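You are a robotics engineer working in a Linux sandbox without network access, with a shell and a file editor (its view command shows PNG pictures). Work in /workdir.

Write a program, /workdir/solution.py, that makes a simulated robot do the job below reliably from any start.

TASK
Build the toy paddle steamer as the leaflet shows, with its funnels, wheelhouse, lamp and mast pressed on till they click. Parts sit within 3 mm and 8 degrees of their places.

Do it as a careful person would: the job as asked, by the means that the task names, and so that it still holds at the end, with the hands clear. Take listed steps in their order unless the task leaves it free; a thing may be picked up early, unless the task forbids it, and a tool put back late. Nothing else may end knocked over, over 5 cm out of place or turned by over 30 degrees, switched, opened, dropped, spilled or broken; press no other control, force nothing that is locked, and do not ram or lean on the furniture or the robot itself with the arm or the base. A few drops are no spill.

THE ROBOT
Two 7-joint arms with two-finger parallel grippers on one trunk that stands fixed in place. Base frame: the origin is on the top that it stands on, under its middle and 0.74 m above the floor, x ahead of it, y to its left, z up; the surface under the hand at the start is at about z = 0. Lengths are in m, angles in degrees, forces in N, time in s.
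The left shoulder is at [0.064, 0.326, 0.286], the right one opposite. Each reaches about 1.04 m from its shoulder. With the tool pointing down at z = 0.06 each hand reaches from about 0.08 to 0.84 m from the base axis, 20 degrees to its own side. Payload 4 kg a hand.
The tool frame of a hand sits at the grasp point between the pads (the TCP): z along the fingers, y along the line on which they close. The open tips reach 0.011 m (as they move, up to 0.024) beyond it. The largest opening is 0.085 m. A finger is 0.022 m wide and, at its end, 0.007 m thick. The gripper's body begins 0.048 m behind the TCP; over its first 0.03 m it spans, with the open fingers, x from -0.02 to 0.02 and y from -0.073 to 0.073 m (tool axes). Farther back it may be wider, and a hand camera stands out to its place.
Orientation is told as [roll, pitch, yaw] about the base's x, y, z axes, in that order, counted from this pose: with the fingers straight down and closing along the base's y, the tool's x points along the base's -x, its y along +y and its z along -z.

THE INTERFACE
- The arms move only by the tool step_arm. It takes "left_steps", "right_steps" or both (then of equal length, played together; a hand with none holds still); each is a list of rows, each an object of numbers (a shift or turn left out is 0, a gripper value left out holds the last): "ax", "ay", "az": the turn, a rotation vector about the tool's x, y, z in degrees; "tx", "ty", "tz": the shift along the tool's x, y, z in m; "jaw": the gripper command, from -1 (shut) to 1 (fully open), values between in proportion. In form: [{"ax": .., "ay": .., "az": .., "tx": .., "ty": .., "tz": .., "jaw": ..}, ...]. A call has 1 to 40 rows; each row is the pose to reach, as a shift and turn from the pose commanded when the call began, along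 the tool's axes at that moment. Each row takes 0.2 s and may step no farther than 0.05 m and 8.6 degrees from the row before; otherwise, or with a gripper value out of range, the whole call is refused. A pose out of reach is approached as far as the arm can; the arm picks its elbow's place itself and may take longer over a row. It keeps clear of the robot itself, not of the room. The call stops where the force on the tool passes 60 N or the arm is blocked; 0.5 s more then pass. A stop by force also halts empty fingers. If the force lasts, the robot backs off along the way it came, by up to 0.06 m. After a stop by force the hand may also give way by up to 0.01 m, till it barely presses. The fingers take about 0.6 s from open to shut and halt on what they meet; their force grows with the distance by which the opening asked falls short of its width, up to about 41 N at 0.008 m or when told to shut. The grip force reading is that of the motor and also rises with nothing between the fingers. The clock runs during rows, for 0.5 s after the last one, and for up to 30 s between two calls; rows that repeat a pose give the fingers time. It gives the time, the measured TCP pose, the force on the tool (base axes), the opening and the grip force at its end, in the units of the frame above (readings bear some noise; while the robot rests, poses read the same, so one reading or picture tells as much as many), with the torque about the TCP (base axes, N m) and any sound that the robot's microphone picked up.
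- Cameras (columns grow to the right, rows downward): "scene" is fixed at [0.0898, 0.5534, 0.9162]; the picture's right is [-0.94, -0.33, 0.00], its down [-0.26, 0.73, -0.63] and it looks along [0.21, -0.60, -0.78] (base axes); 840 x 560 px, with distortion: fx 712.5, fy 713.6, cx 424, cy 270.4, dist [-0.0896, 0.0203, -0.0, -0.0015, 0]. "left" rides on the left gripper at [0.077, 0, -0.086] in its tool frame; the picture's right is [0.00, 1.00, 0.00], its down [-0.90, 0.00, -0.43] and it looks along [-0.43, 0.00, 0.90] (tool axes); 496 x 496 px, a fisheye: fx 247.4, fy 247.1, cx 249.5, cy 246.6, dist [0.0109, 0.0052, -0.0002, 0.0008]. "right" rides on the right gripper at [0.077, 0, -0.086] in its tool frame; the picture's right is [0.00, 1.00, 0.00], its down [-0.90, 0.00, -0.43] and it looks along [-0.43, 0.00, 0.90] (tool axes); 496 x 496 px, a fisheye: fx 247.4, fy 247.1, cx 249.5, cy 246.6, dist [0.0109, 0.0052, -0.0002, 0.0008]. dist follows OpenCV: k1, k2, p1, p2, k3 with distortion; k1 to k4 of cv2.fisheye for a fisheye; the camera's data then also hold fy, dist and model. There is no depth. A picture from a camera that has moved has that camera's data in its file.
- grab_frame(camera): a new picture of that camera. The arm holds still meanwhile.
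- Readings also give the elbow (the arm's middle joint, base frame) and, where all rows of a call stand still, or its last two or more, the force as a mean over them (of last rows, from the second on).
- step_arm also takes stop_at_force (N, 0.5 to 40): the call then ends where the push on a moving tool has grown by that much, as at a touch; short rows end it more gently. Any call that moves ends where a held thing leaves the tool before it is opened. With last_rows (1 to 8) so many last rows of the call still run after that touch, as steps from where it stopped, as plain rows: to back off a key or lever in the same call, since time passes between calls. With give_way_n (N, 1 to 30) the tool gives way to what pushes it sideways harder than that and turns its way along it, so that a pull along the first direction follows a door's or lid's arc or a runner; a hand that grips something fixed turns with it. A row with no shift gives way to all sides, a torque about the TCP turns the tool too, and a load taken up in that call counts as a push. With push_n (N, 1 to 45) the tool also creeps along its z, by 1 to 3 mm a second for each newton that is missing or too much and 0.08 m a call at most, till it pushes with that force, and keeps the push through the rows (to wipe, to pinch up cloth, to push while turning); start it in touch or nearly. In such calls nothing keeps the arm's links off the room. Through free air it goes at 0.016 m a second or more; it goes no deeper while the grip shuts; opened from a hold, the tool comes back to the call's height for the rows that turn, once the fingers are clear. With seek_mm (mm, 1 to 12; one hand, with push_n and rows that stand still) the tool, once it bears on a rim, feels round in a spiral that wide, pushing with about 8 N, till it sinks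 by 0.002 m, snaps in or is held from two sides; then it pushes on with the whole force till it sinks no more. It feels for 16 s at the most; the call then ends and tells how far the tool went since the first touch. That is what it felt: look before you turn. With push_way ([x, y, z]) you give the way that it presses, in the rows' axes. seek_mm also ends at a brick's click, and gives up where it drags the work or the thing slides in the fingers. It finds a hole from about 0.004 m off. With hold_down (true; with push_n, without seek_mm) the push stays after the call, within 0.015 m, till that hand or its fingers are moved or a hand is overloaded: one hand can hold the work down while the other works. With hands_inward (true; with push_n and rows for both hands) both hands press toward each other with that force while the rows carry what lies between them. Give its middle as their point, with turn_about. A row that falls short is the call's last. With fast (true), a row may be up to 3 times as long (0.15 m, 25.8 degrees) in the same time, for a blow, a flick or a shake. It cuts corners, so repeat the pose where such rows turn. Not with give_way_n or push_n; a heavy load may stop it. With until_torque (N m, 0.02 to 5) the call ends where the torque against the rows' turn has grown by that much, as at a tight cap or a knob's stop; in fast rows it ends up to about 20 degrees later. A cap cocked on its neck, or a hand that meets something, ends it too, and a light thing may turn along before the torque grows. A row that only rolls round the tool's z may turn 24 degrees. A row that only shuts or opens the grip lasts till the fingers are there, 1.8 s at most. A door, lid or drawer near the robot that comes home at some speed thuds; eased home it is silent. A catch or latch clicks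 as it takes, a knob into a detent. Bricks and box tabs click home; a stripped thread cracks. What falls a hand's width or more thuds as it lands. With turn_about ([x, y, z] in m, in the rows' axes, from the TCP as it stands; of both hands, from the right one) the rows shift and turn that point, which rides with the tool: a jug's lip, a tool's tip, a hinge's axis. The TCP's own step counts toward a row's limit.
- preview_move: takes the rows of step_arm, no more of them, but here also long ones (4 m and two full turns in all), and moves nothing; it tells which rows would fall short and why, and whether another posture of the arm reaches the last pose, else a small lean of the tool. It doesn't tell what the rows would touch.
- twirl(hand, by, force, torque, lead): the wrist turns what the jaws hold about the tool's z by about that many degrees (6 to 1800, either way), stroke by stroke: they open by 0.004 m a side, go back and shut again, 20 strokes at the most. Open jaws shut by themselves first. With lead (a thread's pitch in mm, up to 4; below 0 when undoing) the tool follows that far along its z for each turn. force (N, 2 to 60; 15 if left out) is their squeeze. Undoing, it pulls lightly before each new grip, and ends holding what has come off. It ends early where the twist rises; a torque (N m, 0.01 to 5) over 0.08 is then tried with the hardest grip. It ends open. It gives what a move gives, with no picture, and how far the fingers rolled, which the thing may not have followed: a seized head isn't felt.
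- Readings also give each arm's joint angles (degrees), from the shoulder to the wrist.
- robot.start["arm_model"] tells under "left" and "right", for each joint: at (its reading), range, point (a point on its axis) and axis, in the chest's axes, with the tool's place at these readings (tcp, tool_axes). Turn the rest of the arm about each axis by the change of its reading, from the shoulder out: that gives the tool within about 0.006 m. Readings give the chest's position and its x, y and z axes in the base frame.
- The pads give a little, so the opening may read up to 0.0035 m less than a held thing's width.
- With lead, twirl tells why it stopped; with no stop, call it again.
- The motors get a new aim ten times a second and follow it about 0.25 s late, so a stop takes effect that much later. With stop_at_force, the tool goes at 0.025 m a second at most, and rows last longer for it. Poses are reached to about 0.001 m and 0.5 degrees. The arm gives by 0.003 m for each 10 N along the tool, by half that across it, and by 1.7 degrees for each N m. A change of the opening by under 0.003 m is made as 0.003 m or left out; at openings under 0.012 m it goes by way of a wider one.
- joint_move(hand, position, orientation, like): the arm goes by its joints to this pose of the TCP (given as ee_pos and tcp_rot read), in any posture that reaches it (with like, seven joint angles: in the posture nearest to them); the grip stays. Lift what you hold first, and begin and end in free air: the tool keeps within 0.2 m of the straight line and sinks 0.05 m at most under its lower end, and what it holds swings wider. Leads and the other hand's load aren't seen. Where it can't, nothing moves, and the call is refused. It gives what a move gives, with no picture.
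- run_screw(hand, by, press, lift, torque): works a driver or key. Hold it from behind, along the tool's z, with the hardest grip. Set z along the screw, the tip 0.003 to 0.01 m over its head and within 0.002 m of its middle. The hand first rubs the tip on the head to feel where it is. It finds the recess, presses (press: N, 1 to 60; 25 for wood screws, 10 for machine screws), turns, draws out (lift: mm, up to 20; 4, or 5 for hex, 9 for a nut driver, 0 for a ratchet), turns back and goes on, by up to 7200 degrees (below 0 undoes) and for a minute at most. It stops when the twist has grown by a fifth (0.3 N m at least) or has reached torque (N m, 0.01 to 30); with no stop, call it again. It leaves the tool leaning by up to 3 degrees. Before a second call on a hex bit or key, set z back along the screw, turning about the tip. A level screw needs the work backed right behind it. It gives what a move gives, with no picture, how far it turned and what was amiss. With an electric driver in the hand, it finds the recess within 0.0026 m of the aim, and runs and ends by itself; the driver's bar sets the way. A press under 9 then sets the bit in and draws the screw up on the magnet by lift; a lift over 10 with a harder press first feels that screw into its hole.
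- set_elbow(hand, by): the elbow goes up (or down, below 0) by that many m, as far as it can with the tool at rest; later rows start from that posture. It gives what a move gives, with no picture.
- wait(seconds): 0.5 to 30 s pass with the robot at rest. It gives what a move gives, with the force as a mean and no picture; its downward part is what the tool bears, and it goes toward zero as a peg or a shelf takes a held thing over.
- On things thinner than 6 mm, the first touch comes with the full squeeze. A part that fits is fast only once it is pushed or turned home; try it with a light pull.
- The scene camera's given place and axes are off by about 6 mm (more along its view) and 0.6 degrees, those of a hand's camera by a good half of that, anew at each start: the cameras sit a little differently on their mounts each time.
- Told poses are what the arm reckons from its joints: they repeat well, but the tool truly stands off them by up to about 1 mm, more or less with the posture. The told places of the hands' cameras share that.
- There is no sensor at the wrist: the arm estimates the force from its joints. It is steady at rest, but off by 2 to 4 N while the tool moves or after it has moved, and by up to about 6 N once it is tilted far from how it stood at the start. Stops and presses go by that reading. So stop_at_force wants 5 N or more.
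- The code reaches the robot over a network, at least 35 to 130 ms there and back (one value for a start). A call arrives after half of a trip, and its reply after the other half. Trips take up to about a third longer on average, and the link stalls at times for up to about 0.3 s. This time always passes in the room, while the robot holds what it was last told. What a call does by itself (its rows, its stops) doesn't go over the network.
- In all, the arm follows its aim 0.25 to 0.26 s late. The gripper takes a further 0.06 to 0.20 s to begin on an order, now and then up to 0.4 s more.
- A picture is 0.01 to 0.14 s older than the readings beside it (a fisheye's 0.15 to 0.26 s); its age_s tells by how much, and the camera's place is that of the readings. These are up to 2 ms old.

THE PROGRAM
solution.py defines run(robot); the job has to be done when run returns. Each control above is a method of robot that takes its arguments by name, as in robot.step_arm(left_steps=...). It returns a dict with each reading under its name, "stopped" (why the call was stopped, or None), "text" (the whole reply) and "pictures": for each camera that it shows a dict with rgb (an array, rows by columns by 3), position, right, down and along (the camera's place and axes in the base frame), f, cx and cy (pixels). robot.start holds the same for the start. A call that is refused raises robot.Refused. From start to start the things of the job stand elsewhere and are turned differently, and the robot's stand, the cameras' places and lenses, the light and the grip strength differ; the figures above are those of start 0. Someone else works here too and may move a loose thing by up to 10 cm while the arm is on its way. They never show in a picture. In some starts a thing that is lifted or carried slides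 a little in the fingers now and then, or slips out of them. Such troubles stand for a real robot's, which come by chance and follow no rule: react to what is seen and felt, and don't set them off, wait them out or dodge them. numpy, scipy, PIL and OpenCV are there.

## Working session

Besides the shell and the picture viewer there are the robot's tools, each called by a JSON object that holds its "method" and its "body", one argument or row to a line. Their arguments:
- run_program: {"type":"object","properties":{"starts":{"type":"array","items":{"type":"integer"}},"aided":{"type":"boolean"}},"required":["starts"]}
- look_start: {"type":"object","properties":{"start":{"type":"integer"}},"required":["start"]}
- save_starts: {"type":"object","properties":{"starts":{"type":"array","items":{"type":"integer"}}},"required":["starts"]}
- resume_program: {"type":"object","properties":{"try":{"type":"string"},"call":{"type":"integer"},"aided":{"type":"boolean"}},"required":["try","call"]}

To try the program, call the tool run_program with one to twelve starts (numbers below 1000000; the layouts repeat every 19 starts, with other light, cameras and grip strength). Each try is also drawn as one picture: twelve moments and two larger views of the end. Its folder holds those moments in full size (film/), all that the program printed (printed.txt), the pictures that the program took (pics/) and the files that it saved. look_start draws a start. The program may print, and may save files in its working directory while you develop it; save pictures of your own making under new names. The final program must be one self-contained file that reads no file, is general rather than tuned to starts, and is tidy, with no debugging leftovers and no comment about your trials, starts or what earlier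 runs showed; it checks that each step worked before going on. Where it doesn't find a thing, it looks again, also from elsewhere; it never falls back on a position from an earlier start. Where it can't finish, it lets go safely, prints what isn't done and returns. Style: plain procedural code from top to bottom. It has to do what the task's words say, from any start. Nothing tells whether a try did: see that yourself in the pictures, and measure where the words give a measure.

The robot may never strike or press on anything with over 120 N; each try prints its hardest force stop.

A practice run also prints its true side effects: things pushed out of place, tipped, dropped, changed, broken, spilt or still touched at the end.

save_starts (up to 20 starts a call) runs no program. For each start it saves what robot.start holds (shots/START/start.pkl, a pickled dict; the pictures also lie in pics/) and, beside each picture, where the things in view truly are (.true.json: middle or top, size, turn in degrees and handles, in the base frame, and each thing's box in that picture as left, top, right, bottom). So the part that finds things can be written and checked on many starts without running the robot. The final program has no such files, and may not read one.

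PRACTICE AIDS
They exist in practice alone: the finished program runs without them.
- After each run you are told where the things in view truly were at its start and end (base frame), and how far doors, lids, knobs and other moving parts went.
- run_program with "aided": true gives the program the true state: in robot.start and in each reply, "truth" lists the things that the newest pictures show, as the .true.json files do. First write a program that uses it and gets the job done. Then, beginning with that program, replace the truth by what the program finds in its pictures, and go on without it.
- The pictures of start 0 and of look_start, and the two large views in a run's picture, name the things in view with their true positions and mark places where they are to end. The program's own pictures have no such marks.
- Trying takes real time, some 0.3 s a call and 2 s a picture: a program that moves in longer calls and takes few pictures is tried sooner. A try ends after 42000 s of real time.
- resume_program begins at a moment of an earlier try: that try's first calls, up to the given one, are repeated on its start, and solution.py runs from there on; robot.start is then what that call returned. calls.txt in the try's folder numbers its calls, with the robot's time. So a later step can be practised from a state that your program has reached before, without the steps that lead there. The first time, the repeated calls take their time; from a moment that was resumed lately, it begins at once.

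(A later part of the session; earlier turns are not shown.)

```bash
cd /workdir; cat src/30_parts.py src/40_robot.py dev/e4.py
```

```text
# ---------------------------------------------------------------- the kit
# Each part's frame has its origin under its socket, z up and x toward the bow.

POST = 22
HULL_TOP, DECK, SALOON, UPPER = 36.0, 8.0, 26.0, 8.0
BOARD_TOP = 9 * MM
HULL_LINE = [(-119, 8), (-117, 19.7), (-111, 29), (-100, 35.1), (-80, 37.5), (-50, 38.3), (-4.8, 38.3),
             (4.8, 38.3), (40, 38.3), (70, 37), (95, 34.6), (120, 28.2), (140, 19.4), (155, 9.6), (161.3, 2)]


def hull_shape():
    halves = [mirrored([(x, y) for x, y in HULL_LINE if x * side > 0]) for side in (-1, 1)]
    solids = [solid([(x, y, z) for x, y in half for z in (17, HULL_TOP)]
                    + [(x if abs(x) < 10 else x * 0.88, y * 0.87, 0) for x, y in half], "red")
              for half in halves]
    solids.append(solid([(x, y * wide, z) for x, y in mirrored([(-5.2, 38.5), (5.2, 38.5)])
                         for wide, z in ((0.87, 0), (1, 17), (1, HULL_TOP - 9))], "red"))
    solids += [turned([(10, HULL_TOP), (10, 97), (8, 100)], "red", x) for x in (-POST, POST)]
    return model(solids, [], 2.5)


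def axle_shape():
    def drum(diameter, ends, paint, sides):
        return solid(np.vstack([circle(diameter, y, 0, sides) for y in ends])[:, [0, 2, 1]], paint)
    return model([drum(48, (45, 60), "yellow", 28), drum(48, (-60, -45), "yellow", 28),
                  drum(6, (-45, 45), "steel", 12)], [], 2)


def post_holes(height, paint):
    return bore(11.3, height, paint, -POST) + bore(11.3, height, paint, POST)


def peg(diameter, low, high, paint, x=0.0):
    return turned([(diameter, low), (diameter, high - 3), (diameter - 2, high)], paint, x)


def deck_shape():
    stern = [(x, y) for x, y in rounded(-110, 0, 29, 12) if x < -50]
    plate = slab(stern + mirrored([(90, 29), (125, 21), (148.5, 6)]), 0, DECK, "tan")
    pegs = [peg(10, DECK, 32, "tan", -92), peg(8, DECK, 20, "tan", 98), peg(8, DECK, 22, "tan", 131)]
    return model([plate] + pegs, post_holes(DECK, "tan"), 2)


def saloon_shape():
    return model([slab(rounded(-60, 60, 23, 8), 0, SALOON, "white")], post_holes(SALOON, "white"), 2)


def upper_deck_shape():
    return model([slab(rounded(-76, 76, 27, 12), 0, UPPER, "blue"), peg(8, UPPER, 17, "blue", -56),
                  slab(mirrored([(50.3, 5.7), (61.7, 5.7)]), UPPER, 15, "blue")],
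                 post_holes(UPPER, "blue"), 1.5)


def funnel_shape():
    return model([turned([(24, 0), (24, 36)], "yellow"), turned([(15, 36), (15, 42.5), (13.3, 44.7)], "yellow")],
                 bore(11, 36, "yellow")[:1], 1.5)


def ring_shape(profile, hole, paint):
    return model([turned(profile, paint)], bore(hole, profile[-1][1], paint), 1.2)


def wheelhouse_shape():
    socket = mark([(-6.4, -6.4, 0), (6.4, -6.4, 0), (6.4, 6.4, 0), (-6.4, 6.4, 0)], -Z, "white")
    pane = ((-1, 13), (1, 13), (1, 22), (-1, 22))
    windows = [mark([(15 * side, 11 * u, z) for u, z in pane], side * X, "white") for side in (1, -1)]
    windows += [mark([(9 * u, 17 * side, z) for u, z in pane], side * Y, "white") for side in (1, -1)]
    return model([slab(rounded(-15, 15, 17, 4), 0, 26, "white"), peg(8, 26, 44, "white")],
                 [socket] + windows, 1.3)


def lifeboat_shape():
    thwarts = [mark([(x, side * y, 13) for x, y in ((-7, 8.8), (7, 8.8), (7, 13.2), (-7, 13.2))], Z, "orange")
               for side in (1, -1)]
    return model([slab(mirrored([(-11, 11), (11, 11), (-1.3, 24.8), (1.3, 24.8)]), 0, 13, "orange")],
                 bore(9, 13, "orange") + thwarts, 1.2)


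def lamp_shape():
    return model([turned([(16, 0), (16, 13.5), (14.6, 16), (9, 19.5)], "green")], bore(9, 20, "green")[:1], 1)


def mast_shape():
    return model([turned([(16, 0), (16, 19.7), (10, 23.5)], "white"), turned([(10, 23), (10, 58)], "white"),
                  peg(6.3, 58, 82, "white")], bore(9, 20, "white")[:1], 1.5)


def flag_shape():
    pennant = solid([(x, y, z) for x, z in ((-6, 1.3), (-6, 18.7), (-32, 10)) for y in (-0.9, 0.9)], "green")
    return model([turned([(13.8, 0), (13.8, 20)], "green"), pennant], bore(7.2, 20, "green"), 1)


@lru_cache(maxsize=None)
def shape_of(kind):
    buoy = [(23, 0), (26.6, 1.3), (27.8, 3.2), (27.8, 5.8), (26.6, 7.7), (23, 9)]
    rings = {"funnel top": ([(25.8, 0), (25.8, 12)], 16, "black"),
             "roof": ([(40, 0), (40, 9)], 9, "red"),
             "orange ring": (buoy, 12, "orange"), "white ring": (buoy, 12, "white"),
             "barrel": ([(17.2, 0), (20.7, 7.5), (20.7, 12.5), (17.2, 20)], 9, "brown")}
    if kind in rings:
        return ring_shape(*rings[kind])
    if kind == "board":
        return model([slab(mirrored([(-147, 360), (147, 360)]), 0, 9, "grey")], [], 8)
    if kind == "leaflet":
        return model([solid([(x, y, z) for x, z in ((0, 0), (136, 266), (172, 0)) for y in (-210, 210)],
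                            "paper")], [], 8)
    return {"hull": hull_shape, "axle": axle_shape, "main deck": deck_shape, "saloon": saloon_shape,
            "upper deck": upper_deck_shape, "funnel": funnel_shape, "wheelhouse": wheelhouse_shape,
            "lifeboat": lifeboat_shape, "lamp": lamp_shape, "mast": mast_shape, "flag": flag_shape}[kind]()


# ---------------------------------------------------------------- the robot's body

SIDE = {"left": 1, "right": -1}
OTHER = {"left": "right", "right": "left"}
UPPER_ARM, FOREARM, WRIST = 0.4208, 0.3143, 0.3095
OPEN = 0.085
PAD_HALF, PAD_LENGTH = 11 * MM, 37.5 * MM


def tip_reach(opening):
    """How far the finger tips reach beyond the TCP."""
    return np.sqrt(0.0575 ** 2 - (0.037 - (OPEN - opening) / 2) ** 2) - 0.033


def hand_boxes(opening):
    """The hand as boxes in the tool frame: low corners and high corners. The pads come first."""
    y, tip = opening / 2 / MM, tip_reach(opening) / MM
    outer = max(y + 32, 64)
    finger = [(-11, y, tip - 38, 11, y + 7.5, tip), (-11, y + 6, tip - 40, 11, y + 13.5, tip - 7),
              (-14, y + 3, tip - 56, 14, y + 32, tip - 41),
              (-19.5, min(y, 8 + y / 2), -62, 19.5, y + 15, tip - 38),
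              (-14, y + 10, -62, 14, max(y + 32, 50), tip - 54), (-20, 0, -95, 20, outer, -50)]
    boxes = [(x0, min(s * y0, s * y1), z0, x1, max(s * y0, s * y1), z1)
             for x0, y0, z0, x1, y1, z1 in finger for s in (1, -1)]
    boxes += [(-18, -25, -90, 18, 25, -48), (-30, -38, -100, 30, 38, -85), (-39, -39, -145, 39, 39, -98),
              (-58, -20, -125, -30, 20, -86), (62, -17, -115, 99, 17, -80), (35, -10, -125, 70, 10, -100),
              (30, -47, -178, 76, 47, -138), (-44, -44, -260, 44, 44, -145)]
    boxes = np.array(boxes) * MM
    return boxes[:, :3], boxes[:, 3:]


def shoulder_of(hand):
    return np.array([0.06, 0.33 * SIDE[hand], 0.2857])


def posture(hand, pose, swivel=0.0):
    """Joint angles, elbow and wrist for a tool pose, with the elbow swung aside by swivel degrees."""
    shoulder = shoulder_of(hand)
    wrist = pose[:3, 3] - WRIST * pose[:3, 2]
    line = wrist - shoulder
    span = length(line)
    bend = np.arccos(np.clip((span ** 2 - UPPER_ARM ** 2 - FOREARM ** 2) / (2 * UPPER_ARM * FOREARM), -1, 1))
    lean = np.arccos(line[2] / span) - np.arctan2(FOREARM * np.sin(bend), UPPER_ARM + FOREARM * np.cos(bend))
    upper = turn(line, swivel) @ turn(Z, heading(line)) @ turn(Y, np.degrees(lean))
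    rest = (upper @ turn(Y, np.degrees(bend))).T @ pose @ np.diag([-1, -1, 1, 1])
    first, last = euler_zyz(upper), euler_zyz(rest)
    if abs(first[2]) > 90:
        first = wrap(first * [1, -1, 1] + [180, 0, 180])
    side = SIDE[hand]
    joints = np.r_[first * [-side, 1, side], np.degrees(bend), last * [side, 1, side]]
    return joints, shoulder + UPPER_ARM * upper[:3, 2], wrist


def euler_zyz(m):
    return np.degrees([np.arctan2(m[1, 2], m[0, 2]), np.arccos(np.clip(m[2, 2], -1, 1)),
                       np.arctan2(m[2, 1], -m[2, 0])])


def polar_of(hand, pose, last_joint):
    """A pose as its arm sees it: bearing, distance, height, lean (two numbers) and spin."""
    line = pose[:3, 3] - shoulder_of(hand)
    local = turn(Z, -heading(line)) @ pose
    lean = unit(np.cross(-Z, local[:3, 2])) * angle(-Z, local[:3, 2])
    spin = heading((turn(lean, -length(lean)) @ local)[:3, 0])
    near = -SIDE[hand] * last_joint
    return np.array([heading(line), length(line[:2]), pose[2, 3], *lean[:2], near + wrap(spin - near)])


def from_polar(hand, polar):
    bearing, distance, height, lean_x, lean_y, spin = polar
    return (shift(shoulder_of(hand) * [1, 1, 0]) @ turn(Z, bearing) @ shift(distance, 0, height)
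            @ turn([lean_x, lean_y, 0], np.hypot(lean_x, lean_y)) @ turn(Z, spin + 180) @ DOWN)


import pickle
def read_pose(r,h):
    T=shift(r[h+'_ee_pos']);T[:3,:3]=Rotation.from_euler('xyz',r[h+'_tcp_rot'],degrees=True).as_matrix()@DOWN[:3,:3];return T
def row(a,b):
    d=inverse(a)@b
    return dict(zip(('tx','ty','tz','ax','ay','az'),map(float,[*d[:3,3],*Rotation.from_matrix(d[:3,:3]).as_rotvec(degrees=True)])))
def path(w,h,goal,start=None):
    s=w['aim'][h] if start is None else start
    a=polar_of(h,s,w['r'][h+'_joint angles'][6] if start is None else posture(h,s)[0][6]);b=polar_of(h,goal,posture(h,goal)[0][6])
    for n in range(1,200):
        P=[from_polar(h,a+(b-a)*i/n) for i in range(n+1)]
        g=np.array([gap(p,q) for p,q in zip(P,P[1:])]).max(0)
        if g[0]<0.048 and g[1]<8.4: return P[1:]
def go(w,goals):
    paths={h:path(w,h,g) for h,g in goals.items()};n=max(map(len,paths.values()))
    paths={h:p+[p[-1]]*(n-len(p)) for h,p in paths.items()}
    t0=w['r']['clock']
    for k in range(0,n,40):
        w['r']=r=w['robot'].step_arm(**{h+'_steps':[row(w['aim'][h],q) for q in p[k:k+40]] for h,p in paths.items()})
        for h,p in paths.items():
            w['aim'][h]=p[k:k+40][-1]
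            if gap(w['aim'][h],read_pose(r,h))[0]>0.003 or r['stopped']: w['aim'][h]=read_pose(r,h);print('SHORT',[l for l in r['text'].split(chr(10)) if 'row' in l])
    for h in []: print(h,n,round(r['clock']-t0,1),np.round(gap(goals[h],read_pose(r,h)),4),np.round(posture(h,goals[h])[0]),np.round(r[h+'_joint angles']))
def snap(w,h):
    r=w['robot'].grab_frame(camera=h);p=dict(r['pictures'][h]);p['cam']=h;p['reading']={k:v for k,v in w['r'].items() if k not in('pictures','text')}
    w['pics'].append(p)
def tool(x,y,z,yaw=0,tilt=0): return shift(x,y,z)@turn(Z,yaw)@turn(Y,-tilt)@DOWN
def run(robot):
    w=dict(robot=robot,r=robot.start,pics=[],aim={h:read_pose(robot.start,h) for h in HANDS})
    for h in HANDS:
        g=tool(0.54,0.34*SIDE[h],0.26,30*SIDE[h]);q=posture(h,g)[0]
        if abs(q-w['r'][h+'_joint angles']).max()>45:
            w['r']=robot.joint_move(hand=h,position=g[:3,3].tolist(),orientation=Rotation.from_matrix((g@DOWN)[:3,:3]).as_euler('xyz',degrees=True).tolist(),like=q.tolist());w['aim'][h]=g
    for x,y,z,yaw,tilt in [(0.54,0.34,0.26,30,0),(0.36,0.3,0.22,30,0),(0.25,0.22,0.2,0,-15)]:
        go(w,{h:tool(x,y*SIDE[h],z,yaw*SIDE[h],tilt) for h in HANDS});time.sleep(.5)
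        for h in HANDS: snap(w,h)
    for h in HANDS:
        s=SIDE[h];o=OTHER[h]
        for i,(x,y,z,yaw,tilt) in enumerate([(0.33,0.05,0.19,0,0),(0.32,0.08,0.19,90,10),(0.33,0.05,0.19,180,0)]):
            go(w,{h:tool(x,y*s,z,yaw*s,tilt),**({o:tool(0.36,-0.36*s,0.22,-60*s)} if i==0 else {})});time.sleep(.5);snap(w,h)
    pickle.dump(w['pics'],open('pics.pkl','wb'))
```

{"method": "run_program", "body": {
  "starts": [1,2,3,5,7,8,9,10,11,12,13,14]
}}

```text
start 1: the program ran to its end; ended at 29 s after 21 calls; force stops 0; side effects: none; picture: runs/007_start1/film.png
truly, at the start (base frame, m): paddle wheel axle middle [0.29, 0.221, 0.037], turned 81.0 degrees; main deck middle [0.455, -0.025, 0.025], turned -90.0 degrees; boat saloon middle [0.25, -0.02, 0.022], turned -90.0 degrees; upper deck middle [0.209, -0.366, 0.018], turned 17.0 degrees; funnel top middle [0.351, 0.347, 0.012], turned 33.0 degrees; funnel top middle [0.14, -0.243, 0.006], turned -123.0 degrees; wheelhouse roof middle [0.212, 0.304, 0.014], turned -76.0 degrees; lifeboat middle [0.255, -0.155, 0.016], turned -90.0 degrees; lifebuoy ring middle [0.246, -0.113, 0.014], turned 24.0 degrees; lifebuoy ring middle [0.43, -0.227, 0.014], turned 161.0 degrees; cargo barrel middle [0.579, -0.299, 0.01], turned 160.0 degrees; boat flag middle [0.495, -0.338, 0.019], turned -63.0 degrees; boat funnel middle [0.462, 0.143, 0.021], turned -63.0 degrees; boat funnel middle [0.385, -0.22, 0.032], turned -90.0 degrees; boat wheelhouse middle [0.384, 0.203, 0.024], turned 99.0 degrees; boat lamp middle [0.448, 0.363, 0.008], turned 23.0 degrees
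truly, at the end (base frame, m): paddle wheel axle middle [0.29, 0.221, 0.037], turned 81.0 degrees; main deck middle [0.455, -0.025, 0.025], turned -90.0 degrees; boat saloon middle [0.25, -0.02, 0.022], turned -90.0 degrees; upper deck middle [0.209, -0.366, 0.018], turned 17.0 degrees; funnel top middle [0.351, 0.347, 0.012], turned 33.0 degrees; funnel top middle [0.14, -0.243, 0.006], turned -123.0 degrees; wheelhouse roof middle [0.212, 0.304, 0.014], turned -76.0 degrees; lifeboat middle [0.255, -0.155, 0.016], turned -90.0 degrees; lifebuoy ring middle [0.246, -0.113, 0.014], turned 24.0 degrees; lifebuoy ring middle [0.43, -0.227, 0.014], turned 161.0 degrees; cargo barrel middle [0.579, -0.299, 0.01], turned 160.0 degrees; boat flag middle [0.495, -0.338, 0.019], turned -63.0 degrees; boat funnel middle [0.462, 0.143, 0.021], turned -63.0 degrees; boat funnel middle [0.385, -0.22, 0.032], turned -90.0 degrees; boat wheelhouse middle [0.384, 0.203, 0.024], turned 99.0 degrees; boat lamp middle [0.448, 0.363, 0.008], turned 23.0 degrees

start 2: the program ran to its end; ended at 33 s after 22 calls; force stops 0; side effects: none; picture: runs/007_start2/film.png
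truly, at the start (base frame, m): paddle wheel axle middle [0.287, 0.212, 0.037], turned 105.0 degrees; main deck middle [0.405, -0.025, 0.025], turned -90.0 degrees; boat saloon middle [0.2, -0.02, 0.022], turned -90.0 degrees; upper deck middle [0.196, -0.345, 0.018], turned -145.0 degrees; funnel top middle [0.562, 0.345, 0.006], turned 47.0 degrees; funnel top middle [0.31, -0.384, 0.013], turned -7.0 degrees; wheelhouse roof middle [0.471, 0.298, 0.009], turned 73.0 degrees; lifeboat middle [0.226, -0.137, 0.016], turned -104.0 degrees; lifebuoy ring middle [0.205, 0.11, 0.014], turned -90.0 degrees; lifebuoy ring middle [0.296, -0.195, 0.014], turned -82.0 degrees; cargo barrel middle [0.498, -0.26, 0.01], turned -113.0 degrees; boat flag middle [0.171, -0.199, 0.019], turned -72.0 degrees; boat funnel middle [0.379, 0.169, 0.021], turned -159.0 degrees; boat funnel middle [0.387, -0.205, 0.021], turned -78.0 degrees; boat wheelhouse middle [0.391, 0.248, 0.024], turned -141.0 degrees; boat lamp middle [0.265, 0.318, 0.017], turned 155.0 degrees
truly, at the end (base frame, m): paddle wheel axle middle [0.287, 0.212, 0.037], turned 105.0 degrees; main deck middle [0.405, -0.025, 0.025], turned -90.0 degrees; boat saloon middle [0.2, -0.02, 0.022], turned -90.0 degrees; upper deck middle [0.196, -0.345, 0.018], turned -145.0 degrees; funnel top middle [0.562, 0.345, 0.006], turned 47.0 degrees; funnel top middle [0.31, -0.384, 0.013], turned -7.0 degrees; wheelhouse roof middle [0.471, 0.298, 0.009], turned 73.0 degrees; lifeboat middle [0.226, -0.137, 0.016], turned -104.0 degrees; lifebuoy ring middle [0.205, 0.11, 0.014], turned -90.0 degrees; lifebuoy ring middle [0.296, -0.195, 0.014], turned -82.0 degrees; cargo barrel middle [0.498, -0.26, 0.01], turned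 -113.0 degrees; boat flag middle [0.171, -0.199, 0.019], turned -72.0 degrees; boat funnel middle [0.379, 0.169, 0.021], turned -159.0 degrees; boat funnel middle [0.387, -0.205, 0.021], turned -78.0 degrees; boat wheelhouse middle [0.391, 0.248, 0.024], turned -141.0 degrees; boat lamp middle [0.265, 0.318, 0.017], turned 155.0 degrees

start 3: the program ran to its end; ended at 30 s after 21 calls; force stops 0; side effects: none; picture: runs/007_start3/film.png
truly, at the start (base frame, m): paddle wheel axle middle [0.182, 0.216, 0.033], turned -59.0 degrees; main deck middle [0.455, -0.025, 0.025], turned -90.0 degrees; boat saloon middle [0.25, -0.02, 0.022], turned -90.0 degrees; upper deck middle [0.259, -0.33, 0.018], turned 158.0 degrees; funnel top middle [0.362, 0.328, 0.015], turned 148.0 degrees; funnel top middle [0.24, -0.245, 0.015], turned -141.0 degrees; wheelhouse roof middle [0.398, 0.205, 0.014], turned -31.0 degrees; lifeboat middle [0.255, -0.155, 0.016], turned -90.0 degrees; lifebuoy ring middle [0.284, 0.161, 0.014], turned 27.0 degrees; lifebuoy ring middle [0.39, -0.212, 0.014], turned 73.0 degrees; cargo barrel middle [0.489, -0.368, 0.019], turned 70.0 degrees; boat flag middle [0.574, -0.349, 0.01], turned -119.0 degrees; boat funnel middle [0.454, 0.144, 0.021], turned -150.0 degrees; boat funnel middle [0.253, -0.117, 0.021], turned 1.0 degrees; boat wheelhouse middle [0.59, 0.245, 0.015], turned -16.0 degrees; boat lamp middle [0.497, 0.285, 0.017], turned 132.0 degrees
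truly, at the end (base frame, m): paddle wheel axle middle [0.182, 0.216, 0.033], turned -59.0 degrees; main deck middle [0.455, -0.025, 0.025], turned -90.0 degrees; boat saloon middle [0.25, -0.02, 0.022], turned -90.0 degrees; upper deck middle [0.259, -0.33, 0.018], turned 158.0 degrees; funnel top middle [0.362, 0.328, 0.015], turned 148.0 degrees; funnel top middle [0.24, -0.245, 0.015], turned -141.0 degrees; wheelhouse roof middle [0.398, 0.205, 0.014], turned -31.0 degrees; lifeboat middle [0.255, -0.155, 0.016], turned -90.0 degrees; lifebuoy ring middle [0.284, 0.161, 0.014], turned 27.0 degrees; lifebuoy ring middle [0.39, -0.212, 0.014], turned 73.0 degrees; cargo barrel middle [0.489, -0.368, 0.019], turned 70.0 degrees; boat flag middle [0.574, -0.349, 0.01], turned -119.0 degrees; boat funnel middle [0.454, 0.144, 0.021], turned -150.0 degrees; boat funnel middle [0.253, -0.117, 0.021], turned 1.0 degrees; boat wheelhouse middle [0.59, 0.245, 0.015], turned -16.0 degrees; boat lamp middle [0.497, 0.285, 0.017], turned 132.0 degrees

start 5: the program ran to its end; ended at 35 s after 22 calls; force stops 0; side effects: none; picture: runs/007_start5/film.png
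truly, at the start (base frame, m): paddle wheel axle middle [0.23, 0.195, 0.037], turned -90.0 degrees; main deck middle [0.405, -0.025, 0.025], turned -90.0 degrees; boat saloon middle [0.216, -0.028, 0.022], turned -103.0 degrees; upper deck middle [0.239, -0.331, 0.018], turned -92.0 degrees; funnel top middle [0.434, 0.346, 0.012], turned -42.0 degrees; funnel top middle [0.519, -0.265, 0.006], turned -102.0 degrees; wheelhouse roof middle [0.408, 0.25, 0.014], turned 61.0 degrees; lifeboat middle [0.235, -0.205, 0.016], turned 80.0 degrees; lifebuoy ring middle [0.197, 0.08, 0.014], turned 60.0 degrees; lifebuoy ring middle [0.382, -0.192, 0.014], turned -11.0 degrees; cargo barrel middle [0.38, -0.351, 0.019], turned -121.0 degrees; boat flag middle [0.379, -0.4, 0.01], turned 31.0 degrees; boat funnel middle [0.365, 0.153, 0.021], turned -100.0 degrees; boat funnel middle [0.297, -0.203, 0.021], turned 62.0 degrees; boat wheelhouse middle [0.133, 0.274, 0.019], turned -180.0 degrees; boat lamp middle [0.339, 0.369, 0.008], turned -153.0 degrees
truly, at the end (base frame, m): paddle wheel axle middle [0.23, 0.195, 0.037], turned -90.0 degrees; main deck middle [0.405, -0.025, 0.025], turned -90.0 degrees; boat saloon middle [0.216, -0.028, 0.022], turned -103.0 degrees; upper deck middle [0.239, -0.331, 0.018], turned -92.0 degrees; funnel top middle [0.434, 0.346, 0.012], turned -42.0 degrees; funnel top middle [0.519, -0.265, 0.006], turned -102.0 degrees; wheelhouse roof middle [0.408, 0.25, 0.014], turned 61.0 degrees; lifeboat middle [0.235, -0.205, 0.016], turned 80.0 degrees; lifebuoy ring middle [0.197, 0.08, 0.014], turned 60.0 degrees; lifebuoy ring middle [0.382, -0.192, 0.014], turned -11.0 degrees; cargo barrel middle [0.38, -0.351, 0.019], turned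 -121.0 degrees; boat flag middle [0.379, -0.4, 0.01], turned 31.0 degrees; boat funnel middle [0.365, 0.153, 0.021], turned -100.0 degrees; boat funnel middle [0.297, -0.203, 0.021], turned 62.0 degrees; boat wheelhouse middle [0.133, 0.274, 0.019], turned -180.0 degrees; boat lamp middle [0.339, 0.369, 0.008], turned -153.0 degrees

start 7: the program ran to its end; ended at 32 s after 22 calls; force stops 0; side effects: none; picture: runs/007_start7/film.png
truly, at the start (base frame, m): paddle wheel axle middle [0.218, 0.177, 0.033], turned -81.0 degrees; main deck middle [0.455, -0.025, 0.025], turned -90.0 degrees; boat saloon middle [0.25, -0.02, 0.022], turned -90.0 degrees; upper deck middle [0.272, -0.307, 0.018], turned -151.0 degrees; funnel top middle [0.32, 0.285, 0.015], turned 43.0 degrees; funnel top middle [0.64, -0.313, 0.006], turned -173.0 degrees; wheelhouse roof middle [0.385, 0.347, 0.011], turned 41.0 degrees; lifeboat middle [0.255, -0.132, 0.016], turned -173.0 degrees; lifebuoy ring middle [0.255, 0.11, 0.014], turned -90.0 degrees; lifebuoy ring middle [0.34, -0.213, 0.014], turned 11.0 degrees; cargo barrel middle [0.431, -0.378, 0.019], turned -91.0 degrees; boat flag middle [0.501, -0.333, 0.019], turned 101.0 degrees; boat funnel middle [0.378, 0.149, 0.021], turned -88.0 degrees; boat funnel middle [0.461, -0.21, 0.021], turned 102.0 degrees; boat wheelhouse middle [0.487, 0.166, 0.024], turned 108.0 degrees; boat lamp middle [0.273, 0.338, 0.017], turned -60.0 degrees
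truly, at the end (base frame, m): paddle wheel axle middle [0.218, 0.177, 0.033], turned -81.0 degrees; main deck middle [0.455, -0.025, 0.025], turned -90.0 degrees; boat saloon middle [0.25, -0.02, 0.022], turned -90.0 degrees; upper deck middle [0.272, -0.307, 0.018], turned -151.0 degrees; funnel top middle [0.32, 0.285, 0.015], turned 43.0 degrees; funnel top middle [0.64, -0.313, 0.006], turned -173.0 degrees; wheelhouse roof middle [0.385, 0.347, 0.011], turned 41.0 degrees; lifeboat middle [0.255, -0.132, 0.016], turned -173.0 degrees; lifebuoy ring middle [0.255, 0.11, 0.014], turned -90.0 degrees; lifebuoy ring middle [0.34, -0.213, 0.014], turned 11.0 degrees; cargo barrel middle [0.431, -0.378, 0.019], turned -91.0 degrees; boat flag middle [0.501, -0.333, 0.019], turned 101.0 degrees; boat funnel middle [0.378, 0.149, 0.021], turned -88.0 degrees; boat funnel middle [0.461, -0.21, 0.021], turned 102.0 degrees; boat wheelhouse middle [0.487, 0.166, 0.024], turned 108.0 degrees; boat lamp middle [0.273, 0.338, 0.017], turned -60.0 degrees

start 8: the program ran to its end; ended at 45 s after 22 calls; force stops 0; side effects: none; picture: runs/007_start8/film.png
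truly, at the start (base frame, m): paddle wheel axle middle [0.201, 0.202, 0.037], turned 55.0 degrees; main deck middle [0.405, -0.025, 0.025], turned -90.0 degrees; boat saloon middle [0.2, -0.02, 0.022], turned -90.0 degrees; upper deck middle [0.24, -0.331, 0.018], turned 110.0 degrees; funnel top middle [0.523, 0.256, 0.006], turned 33.0 degrees; funnel top middle [0.377, -0.385, 0.013], turned 128.0 degrees; wheelhouse roof middle [0.199, 0.318, 0.014], turned 147.0 degrees; lifeboat middle [0.205, -0.155, 0.016], turned -90.0 degrees; lifebuoy ring middle [0.226, 0.082, 0.014], turned 118.0 degrees; lifebuoy ring middle [0.237, -0.212, 0.014], turned 4.0 degrees; cargo barrel middle [0.454, -0.297, 0.019], turned 136.0 degrees; boat flag middle [0.508, -0.287, 0.01], turned -7.0 degrees; boat funnel middle [0.355, 0.162, 0.021], turned -60.0 degrees; boat funnel middle [0.374, -0.214, 0.021], turned 164.0 degrees; boat wheelhouse middle [0.335, 0.229, 0.024], turned 76.0 degrees; boat lamp middle [0.254, 0.355, 0.008], turned 172.0 degrees
truly, at the end (base frame, m): paddle wheel axle middle [0.201, 0.202, 0.037], turned 55.0 degrees; main deck middle [0.405, -0.025, 0.025], turned -90.0 degrees; boat saloon middle [0.2, -0.02, 0.022], turned -90.0 degrees; upper deck middle [0.24, -0.331, 0.018], turned 110.0 degrees; funnel top middle [0.523, 0.256, 0.006], turned 33.0 degrees; funnel top middle [0.377, -0.385, 0.013], turned 128.0 degrees; wheelhouse roof middle [0.199, 0.318, 0.014], turned 147.0 degrees; lifeboat middle [0.205, -0.155, 0.016], turned -90.0 degrees; lifebuoy ring middle [0.226, 0.082, 0.014], turned 118.0 degrees; lifebuoy ring middle [0.237, -0.212, 0.014], turned 4.0 degrees; cargo barrel middle [0.454, -0.297, 0.019], turned 136.0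 degrees; boat flag middle [0.508, -0.287, 0.01], turned -7.0 degrees; boat funnel middle [0.355, 0.162, 0.021], turned -60.0 degrees; boat funnel middle [0.374, -0.214, 0.021], turned 164.0 degrees; boat wheelhouse middle [0.335, 0.229, 0.024], turned 76.0 degrees; boat lamp middle [0.254, 0.355, 0.008], turned 172.0 degrees

start 9: the program ran to its end; ended at 36 s after 22 calls; force stops 0; side effects: none; picture: runs/007_start9/film.png
truly, at the start (base frame, m): paddle wheel axle middle [0.23, 0.195, 0.037], turned -90.0 degrees; main deck middle [0.405, -0.025, 0.025], turned -90.0 degrees; boat saloon middle [0.205, 0.017, 0.022], turned 102.0 degrees; upper deck middle [0.14, -0.243, 0.016], turned -180.0 degrees; funnel top middle [0.521, 0.245, 0.006], turned 120.0 degrees; funnel top middle [0.447, -0.329, 0.015], turned -90.0 degrees; wheelhouse roof middle [0.224, 0.335, 0.014], turned 71.0 degrees; lifeboat middle [0.401, -0.223, 0.016], turned 49.0 degrees; lifebuoy ring middle [0.205, 0.11, 0.014], turned -90.0 degrees; lifebuoy ring middle [0.259, -0.23, 0.014], turned -131.0 degrees; cargo barrel middle [0.174, -0.119, 0.019], turned -93.0 degrees; boat flag middle [0.339, -0.403, 0.01], turned 177.0 degrees; boat funnel middle [0.337, 0.146, 0.021], turned -92.0 degrees; boat funnel middle [0.346, -0.198, 0.021], turned 156.0 degrees; boat wheelhouse middle [0.36, 0.247, 0.024], turned 149.0 degrees; boat lamp middle [0.451, 0.247, 0.017], turned 62.0 degrees
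truly, at the end (base frame, m): paddle wheel axle middle [0.23, 0.195, 0.037], turned -90.0 degrees; main deck middle [0.405, -0.025, 0.025], turned -90.0 degrees; boat saloon middle [0.205, 0.017, 0.022], turned 102.0 degrees; upper deck middle [0.14, -0.243, 0.016], turned -180.0 degrees; funnel top middle [0.521, 0.245, 0.006], turned 120.0 degrees; funnel top middle [0.447, -0.329, 0.015], turned -90.0 degrees; wheelhouse roof middle [0.224, 0.335, 0.014], turned 71.0 degrees; lifeboat middle [0.401, -0.223, 0.016], turned 49.0 degrees; lifebuoy ring middle [0.205, 0.11, 0.014], turned -90.0 degrees; lifebuoy ring middle [0.259, -0.23, 0.014], turned -131.0 degrees; cargo barrel middle [0.174, -0.119, 0.019], turned -93.0 degrees; boat flag middle [0.339, -0.403, 0.01], turned 177.0 degrees; boat funnel middle [0.337, 0.146, 0.021], turned -92.0 degrees; boat funnel middle [0.346, -0.198, 0.021], turned 156.0 degrees; boat wheelhouse middle [0.36, 0.247, 0.024], turned 149.0 degrees; boat lamp middle [0.451, 0.247, 0.017], turned 62.0 degrees

start 10: the program ran to its end; ended at 47 s after 22 calls; force stops 0; side effects: none; picture: runs/007_start10/film.png
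truly, at the start (base frame, m): paddle wheel axle middle [0.276, 0.206, 0.037], turned -96.0 degrees; main deck middle [0.405, -0.025, 0.025], turned -90.0 degrees; boat saloon middle [0.228, 0.005, 0.022], turned -94.0 degrees; upper deck middle [0.267, -0.324, 0.018], turned 146.0 degrees; funnel top middle [0.463, 0.278, 0.012], turned 45.0 degrees; funnel top middle [0.168, -0.084, 0.015], turned -17.0 degrees; wheelhouse roof middle [0.317, 0.346, 0.011], turned -171.0 degrees; lifeboat middle [0.205, -0.155, 0.016], turned -90.0 degrees; lifebuoy ring middle [0.229, 0.1, 0.014], turned -6.0 degrees; lifebuoy ring middle [0.326, -0.206, 0.014], turned 23.0 degrees; cargo barrel middle [0.569, -0.255, 0.01], turned 48.0 degrees; boat flag middle [0.112, -0.248, 0.01], turned -67.0 degrees; boat funnel middle [0.37, 0.143, 0.021], turned -114.0 degrees; boat funnel middle [0.391, -0.214, 0.021], turned 163.0 degrees; boat wheelhouse middle [0.559, 0.291, 0.015], turned -58.0 degrees; boat lamp middle [0.44, 0.191, 0.017], turned -87.0 degrees
truly, at the end (base frame, m): paddle wheel axle middle [0.276, 0.206, 0.037], turned -96.0 degrees; main deck middle [0.405, -0.025, 0.025], turned -90.0 degrees; boat saloon middle [0.228, 0.005, 0.022], turned -94.0 degrees; upper deck middle [0.267, -0.324, 0.018], turned 146.0 degrees; funnel top middle [0.463, 0.278, 0.012], turned 45.0 degrees; funnel top middle [0.168, -0.084, 0.015], turned -17.0 degrees; wheelhouse roof middle [0.317, 0.346, 0.011], turned -171.0 degrees; lifeboat middle [0.205, -0.155, 0.016], turned -90.0 degrees; lifebuoy ring middle [0.229, 0.1, 0.014], turned -6.0 degrees; lifebuoy ring middle [0.326, -0.206, 0.014], turned 23.0 degrees; boat flag middle [0.112, -0.248, 0.01], turned -67.0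 degrees; boat funnel middle [0.37, 0.143, 0.021], turned -114.0 degrees; boat funnel middle [0.391, -0.214, 0.021], turned 163.0 degrees; boat wheelhouse middle [0.559, 0.291, 0.015], turned -58.0 degrees; boat lamp middle [0.44, 0.191, 0.017], turned -87.0 degrees; boat mast middle [0.405, -0.28, 0.051], turned -90.0 degrees

start 11: the program ran to its end; ended at 44 s after 22 calls; force stops 0; side effects: none; picture: runs/007_start11/film.png
truly, at the start (base frame, m): paddle wheel axle middle [0.176, 0.25, 0.037], turned -148.0 degrees; main deck middle [0.407, -0.048, 0.025], turned -84.0 degrees; boat saloon middle [0.2, -0.02, 0.022], turned -90.0 degrees; upper deck middle [0.225, -0.282, 0.018], turned -174.0 degrees; funnel top middle [0.341, 0.354, 0.006], turned 44.0 degrees; funnel top middle [0.148, -0.362, 0.012], turned 92.0 degrees; wheelhouse roof middle [0.469, 0.272, 0.01], turned -115.0 degrees; lifeboat middle [0.206, -0.18, 0.016], turned 84.0 degrees; lifebuoy ring middle [0.215, 0.119, 0.014], turned -33.0 degrees; lifebuoy ring middle [0.233, -0.116, 0.014], turned -163.0 degrees; cargo barrel middle [0.281, -0.392, 0.01], turned 42.0 degrees; boat flag middle [0.468, -0.39, 0.01], turned 3.0 degrees; boat funnel middle [0.403, 0.14, 0.021], turned 61.0 degrees; boat funnel middle [0.375, -0.214, 0.021], turned -50.0 degrees; boat wheelhouse middle [0.347, 0.21, 0.024], turned 136.0 degrees; boat lamp middle [0.403, 0.194, 0.017], turned 91.0 degrees
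truly, at the end (base frame, m): paddle wheel axle middle [0.176, 0.25, 0.037], turned -148.0 degrees; main deck middle [0.407, -0.048, 0.025], turned -84.0 degrees; boat saloon middle [0.2, -0.02, 0.022], turned -90.0 degrees; upper deck middle [0.225, -0.282, 0.018], turned -174.0 degrees; funnel top middle [0.341, 0.354, 0.006], turned 44.0 degrees; funnel top middle [0.148, -0.362, 0.012], turned 92.0 degrees; wheelhouse roof middle [0.469, 0.272, 0.01], turned -115.0 degrees; lifeboat middle [0.206, -0.18, 0.016], turned 84.0 degrees; lifebuoy ring middle [0.215, 0.119, 0.014], turned -33.0 degrees; lifebuoy ring middle [0.233, -0.116, 0.014], turned -163.0 degrees; cargo barrel middle [0.281, -0.392, 0.01], turned 42.0 degrees; boat flag middle [0.468, -0.39, 0.01], turned 3.0 degrees; boat funnel middle [0.403, 0.14, 0.021], turned 61.0 degrees; boat funnel middle [0.375, -0.214, 0.021], turned -50.0 degrees; boat wheelhouse middle [0.347, 0.21, 0.024], turned 136.0 degrees; boat lamp middle [0.403, 0.194, 0.017], turned 91.0 degrees

start 12: the program ran to its end; ended at 31 s after 21 calls; force stops 0; side effects: none; picture: runs/007_start12/film.png
truly, at the start (base frame, m): paddle wheel axle middle [0.487, 0.304, 0.033], turned 139.0 degrees; main deck middle [0.405, -0.025, 0.025], turned -90.0 degrees; boat saloon middle [0.2, -0.02, 0.022], turned -90.0 degrees; upper deck middle [0.183, -0.216, 0.018], turned -172.0 degrees; funnel top middle [0.332, 0.241, 0.015], turned 114.0 degrees; funnel top middle [0.461, -0.364, 0.012], turned -106.0 degrees; wheelhouse roof middle [0.171, 0.205, 0.014], turned -79.0 degrees; lifeboat middle [0.196, -0.132, 0.016], turned 23.0 degrees; lifebuoy ring middle [0.205, 0.11, 0.014], turned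 -90.0 degrees; lifebuoy ring middle [0.388, -0.212, 0.014], turned 39.0 degrees; cargo barrel middle [0.27, -0.325, 0.019], turned -94.0 degrees; boat flag middle [0.433, -0.405, 0.01], turned -180.0 degrees; boat funnel middle [0.37, 0.136, 0.021], turned -76.0 degrees; boat funnel middle [0.3, -0.209, 0.021], turned -117.0 degrees; boat wheelhouse middle [0.202, 0.345, 0.024], turned 96.0 degrees; boat lamp middle [0.448, 0.151, 0.017], turned -78.0 degrees
truly, at the end (base frame, m): paddle wheel axle middle [0.487, 0.304, 0.033], turned 139.0 degrees; main deck middle [0.405, -0.025, 0.025], turned -90.0 degrees; boat saloon middle [0.2, -0.02, 0.022], turned -90.0 degrees; upper deck middle [0.183, -0.216, 0.018], turned -172.0 degrees; funnel top middle [0.332, 0.241, 0.015], turned 114.0 degrees; funnel top middle [0.461, -0.364, 0.012], turned -106.0 degrees; wheelhouse roof middle [0.171, 0.205, 0.014], turned -79.0 degrees; lifeboat middle [0.196, -0.132, 0.016], turned 23.0 degrees; lifebuoy ring middle [0.205, 0.11, 0.014], turned -90.0 degrees; lifebuoy ring middle [0.388, -0.212, 0.014], turned 39.0 degrees; cargo barrel middle [0.27, -0.325, 0.019], turned -94.0 degrees; boat flag middle [0.433, -0.405, 0.01], turned -180.0 degrees; boat funnel middle [0.37, 0.136, 0.021], turned -76.0 degrees; boat funnel middle [0.3, -0.209, 0.021], turned -117.0 degrees; boat wheelhouse middle [0.202, 0.345, 0.024], turned 96.0 degrees; boat lamp middle [0.448, 0.151, 0.017], turned -78.0 degrees

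start 13: the program ran to its end; ended at 46 s after 22 calls; force stops 0; side effects: none; picture: runs/007_start13/film.png
truly, at the start (base frame, m): paddle wheel axle middle [0.454, 0.284, 0.037], turned -4.0 degrees; main deck middle [0.405, -0.025, 0.025], turned -90.0 degrees; boat saloon middle [0.195, 0.062, 0.022], turned -60.0 degrees; upper deck middle [0.202, -0.316, 0.018], turned 79.0 degrees; funnel top middle [0.159, 0.268, 0.015], turned -170.0 degrees; funnel top middle [0.439, -0.194, 0.015], turned -2.0 degrees; wheelhouse roof middle [0.263, 0.319, 0.014], turned -7.0 degrees; lifeboat middle [0.205, -0.155, 0.016], turned -90.0 degrees; lifebuoy ring middle [0.241, 0.162, 0.014], turned -151.0 degrees; lifebuoy ring middle [0.296, -0.22, 0.014], turned -102.0 degrees; cargo barrel middle [0.531, -0.367, 0.01], turned 17.0 degrees; boat flag middle [0.401, -0.394, 0.01], turned -3.0 degrees; boat funnel middle [0.326, 0.147, 0.021], turned 167.0 degrees; boat funnel middle [0.368, -0.204, 0.021], turned 78.0 degrees; boat wheelhouse middle [0.355, 0.259, 0.024], turned 162.0 degrees; boat lamp middle [0.129, 0.192, 0.008], turned 106.0 degrees
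truly, at the end (base frame, m): paddle wheel axle middle [0.454, 0.284, 0.037], turned -4.0 degrees; main deck middle [0.405, -0.025, 0.025], turned -90.0 degrees; boat saloon middle [0.195, 0.062, 0.022], turned -60.0 degrees; upper deck middle [0.202, -0.316, 0.018], turned 79.0 degrees; funnel top middle [0.159, 0.268, 0.015], turned -170.0 degrees; funnel top middle [0.439, -0.194, 0.015], turned -2.0 degrees; wheelhouse roof middle [0.263, 0.319, 0.014], turned -7.0 degrees; lifeboat middle [0.205, -0.155, 0.016], turned -90.0 degrees; lifebuoy ring middle [0.241, 0.162, 0.014], turned -151.0 degrees; lifebuoy ring middle [0.296, -0.22, 0.014], turned -102.0 degrees; cargo barrel middle [0.531, -0.367, 0.01], turned 17.0 degrees; boat flag middle [0.401, -0.394, 0.01], turned -3.0 degrees; boat funnel middle [0.326, 0.147, 0.021], turned 167.0 degrees; boat funnel middle [0.368, -0.204, 0.021], turned 78.0 degrees; boat wheelhouse middle [0.355, 0.259, 0.024], turned 162.0 degrees; boat lamp middle [0.129, 0.192, 0.008], turned 106.0 degrees

start 14: the program ran to its end; ended at 45 s after 22 calls; force stops 0; side effects: none; picture: runs/007_start14/film.png
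truly, at the start (base frame, m): paddle wheel axle middle [0.182, 0.188, 0.033], turned -27.0 degrees; main deck middle [0.455, -0.025, 0.025], turned -90.0 degrees; boat saloon middle [0.25, -0.02, 0.022], turned -90.0 degrees; upper deck middle [0.21, -0.255, 0.018], turned -21.0 degrees; funnel top middle [0.56, 0.254, 0.006], turned 128.0 degrees; funnel top middle [0.413, -0.294, 0.015], turned 44.0 degrees; wheelhouse roof middle [0.284, 0.328, 0.014], turned 145.0 degrees; lifeboat middle [0.254, -0.133, 0.016], turned -119.0 degrees; lifebuoy ring middle [0.286, 0.079, 0.014], turned -52.0 degrees; lifebuoy ring middle [0.32, -0.22, 0.014], turned -90.0 degrees; cargo barrel middle [0.365, -0.39, 0.01], turned -22.0 degrees; boat flag middle [0.233, -0.37, 0.019], turned 85.0 degrees; boat funnel middle [0.392, 0.187, 0.021], turned 122.0 degrees; boat funnel middle [0.441, -0.227, 0.021], turned 160.0 degrees; boat wheelhouse middle [0.419, 0.297, 0.024], turned -144.0 degrees; boat lamp middle [0.21, 0.303, 0.017], turned 1.0 degrees
truly, at the end (base frame, m): paddle wheel axle middle [0.182, 0.188, 0.033], turned -27.0 degrees; main deck middle [0.455, -0.025, 0.025], turned -90.0 degrees; boat saloon middle [0.25, -0.02, 0.022], turned -90.0 degrees; upper deck middle [0.21, -0.255, 0.018], turned -21.0 degrees; funnel top middle [0.56, 0.254, 0.006], turned 128.0 degrees; funnel top middle [0.413, -0.294, 0.015], turned 44.0 degrees; wheelhouse roof middle [0.284, 0.328, 0.014], turned 145.0 degrees; lifeboat middle [0.254, -0.133, 0.016], turned -119.0 degrees; lifebuoy ring middle [0.286, 0.079, 0.014], turned -52.0 degrees; lifebuoy ring middle [0.32, -0.22, 0.014], turned -90.0 degrees; cargo barrel middle [0.365, -0.39, 0.01], turned -22.0 degrees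; boat flag middle [0.233, -0.37, 0.019], turned 85.0 degrees; boat funnel middle [0.392, 0.187, 0.021], turned 122.0 degrees; boat funnel middle [0.441, -0.227, 0.021], turned 160.0 degrees; boat wheelhouse middle [0.419, 0.297, 0.024], turned -144.0 degrees; boat lamp middle [0.21, 0.303, 0.017], turned 1.0 degrees
```

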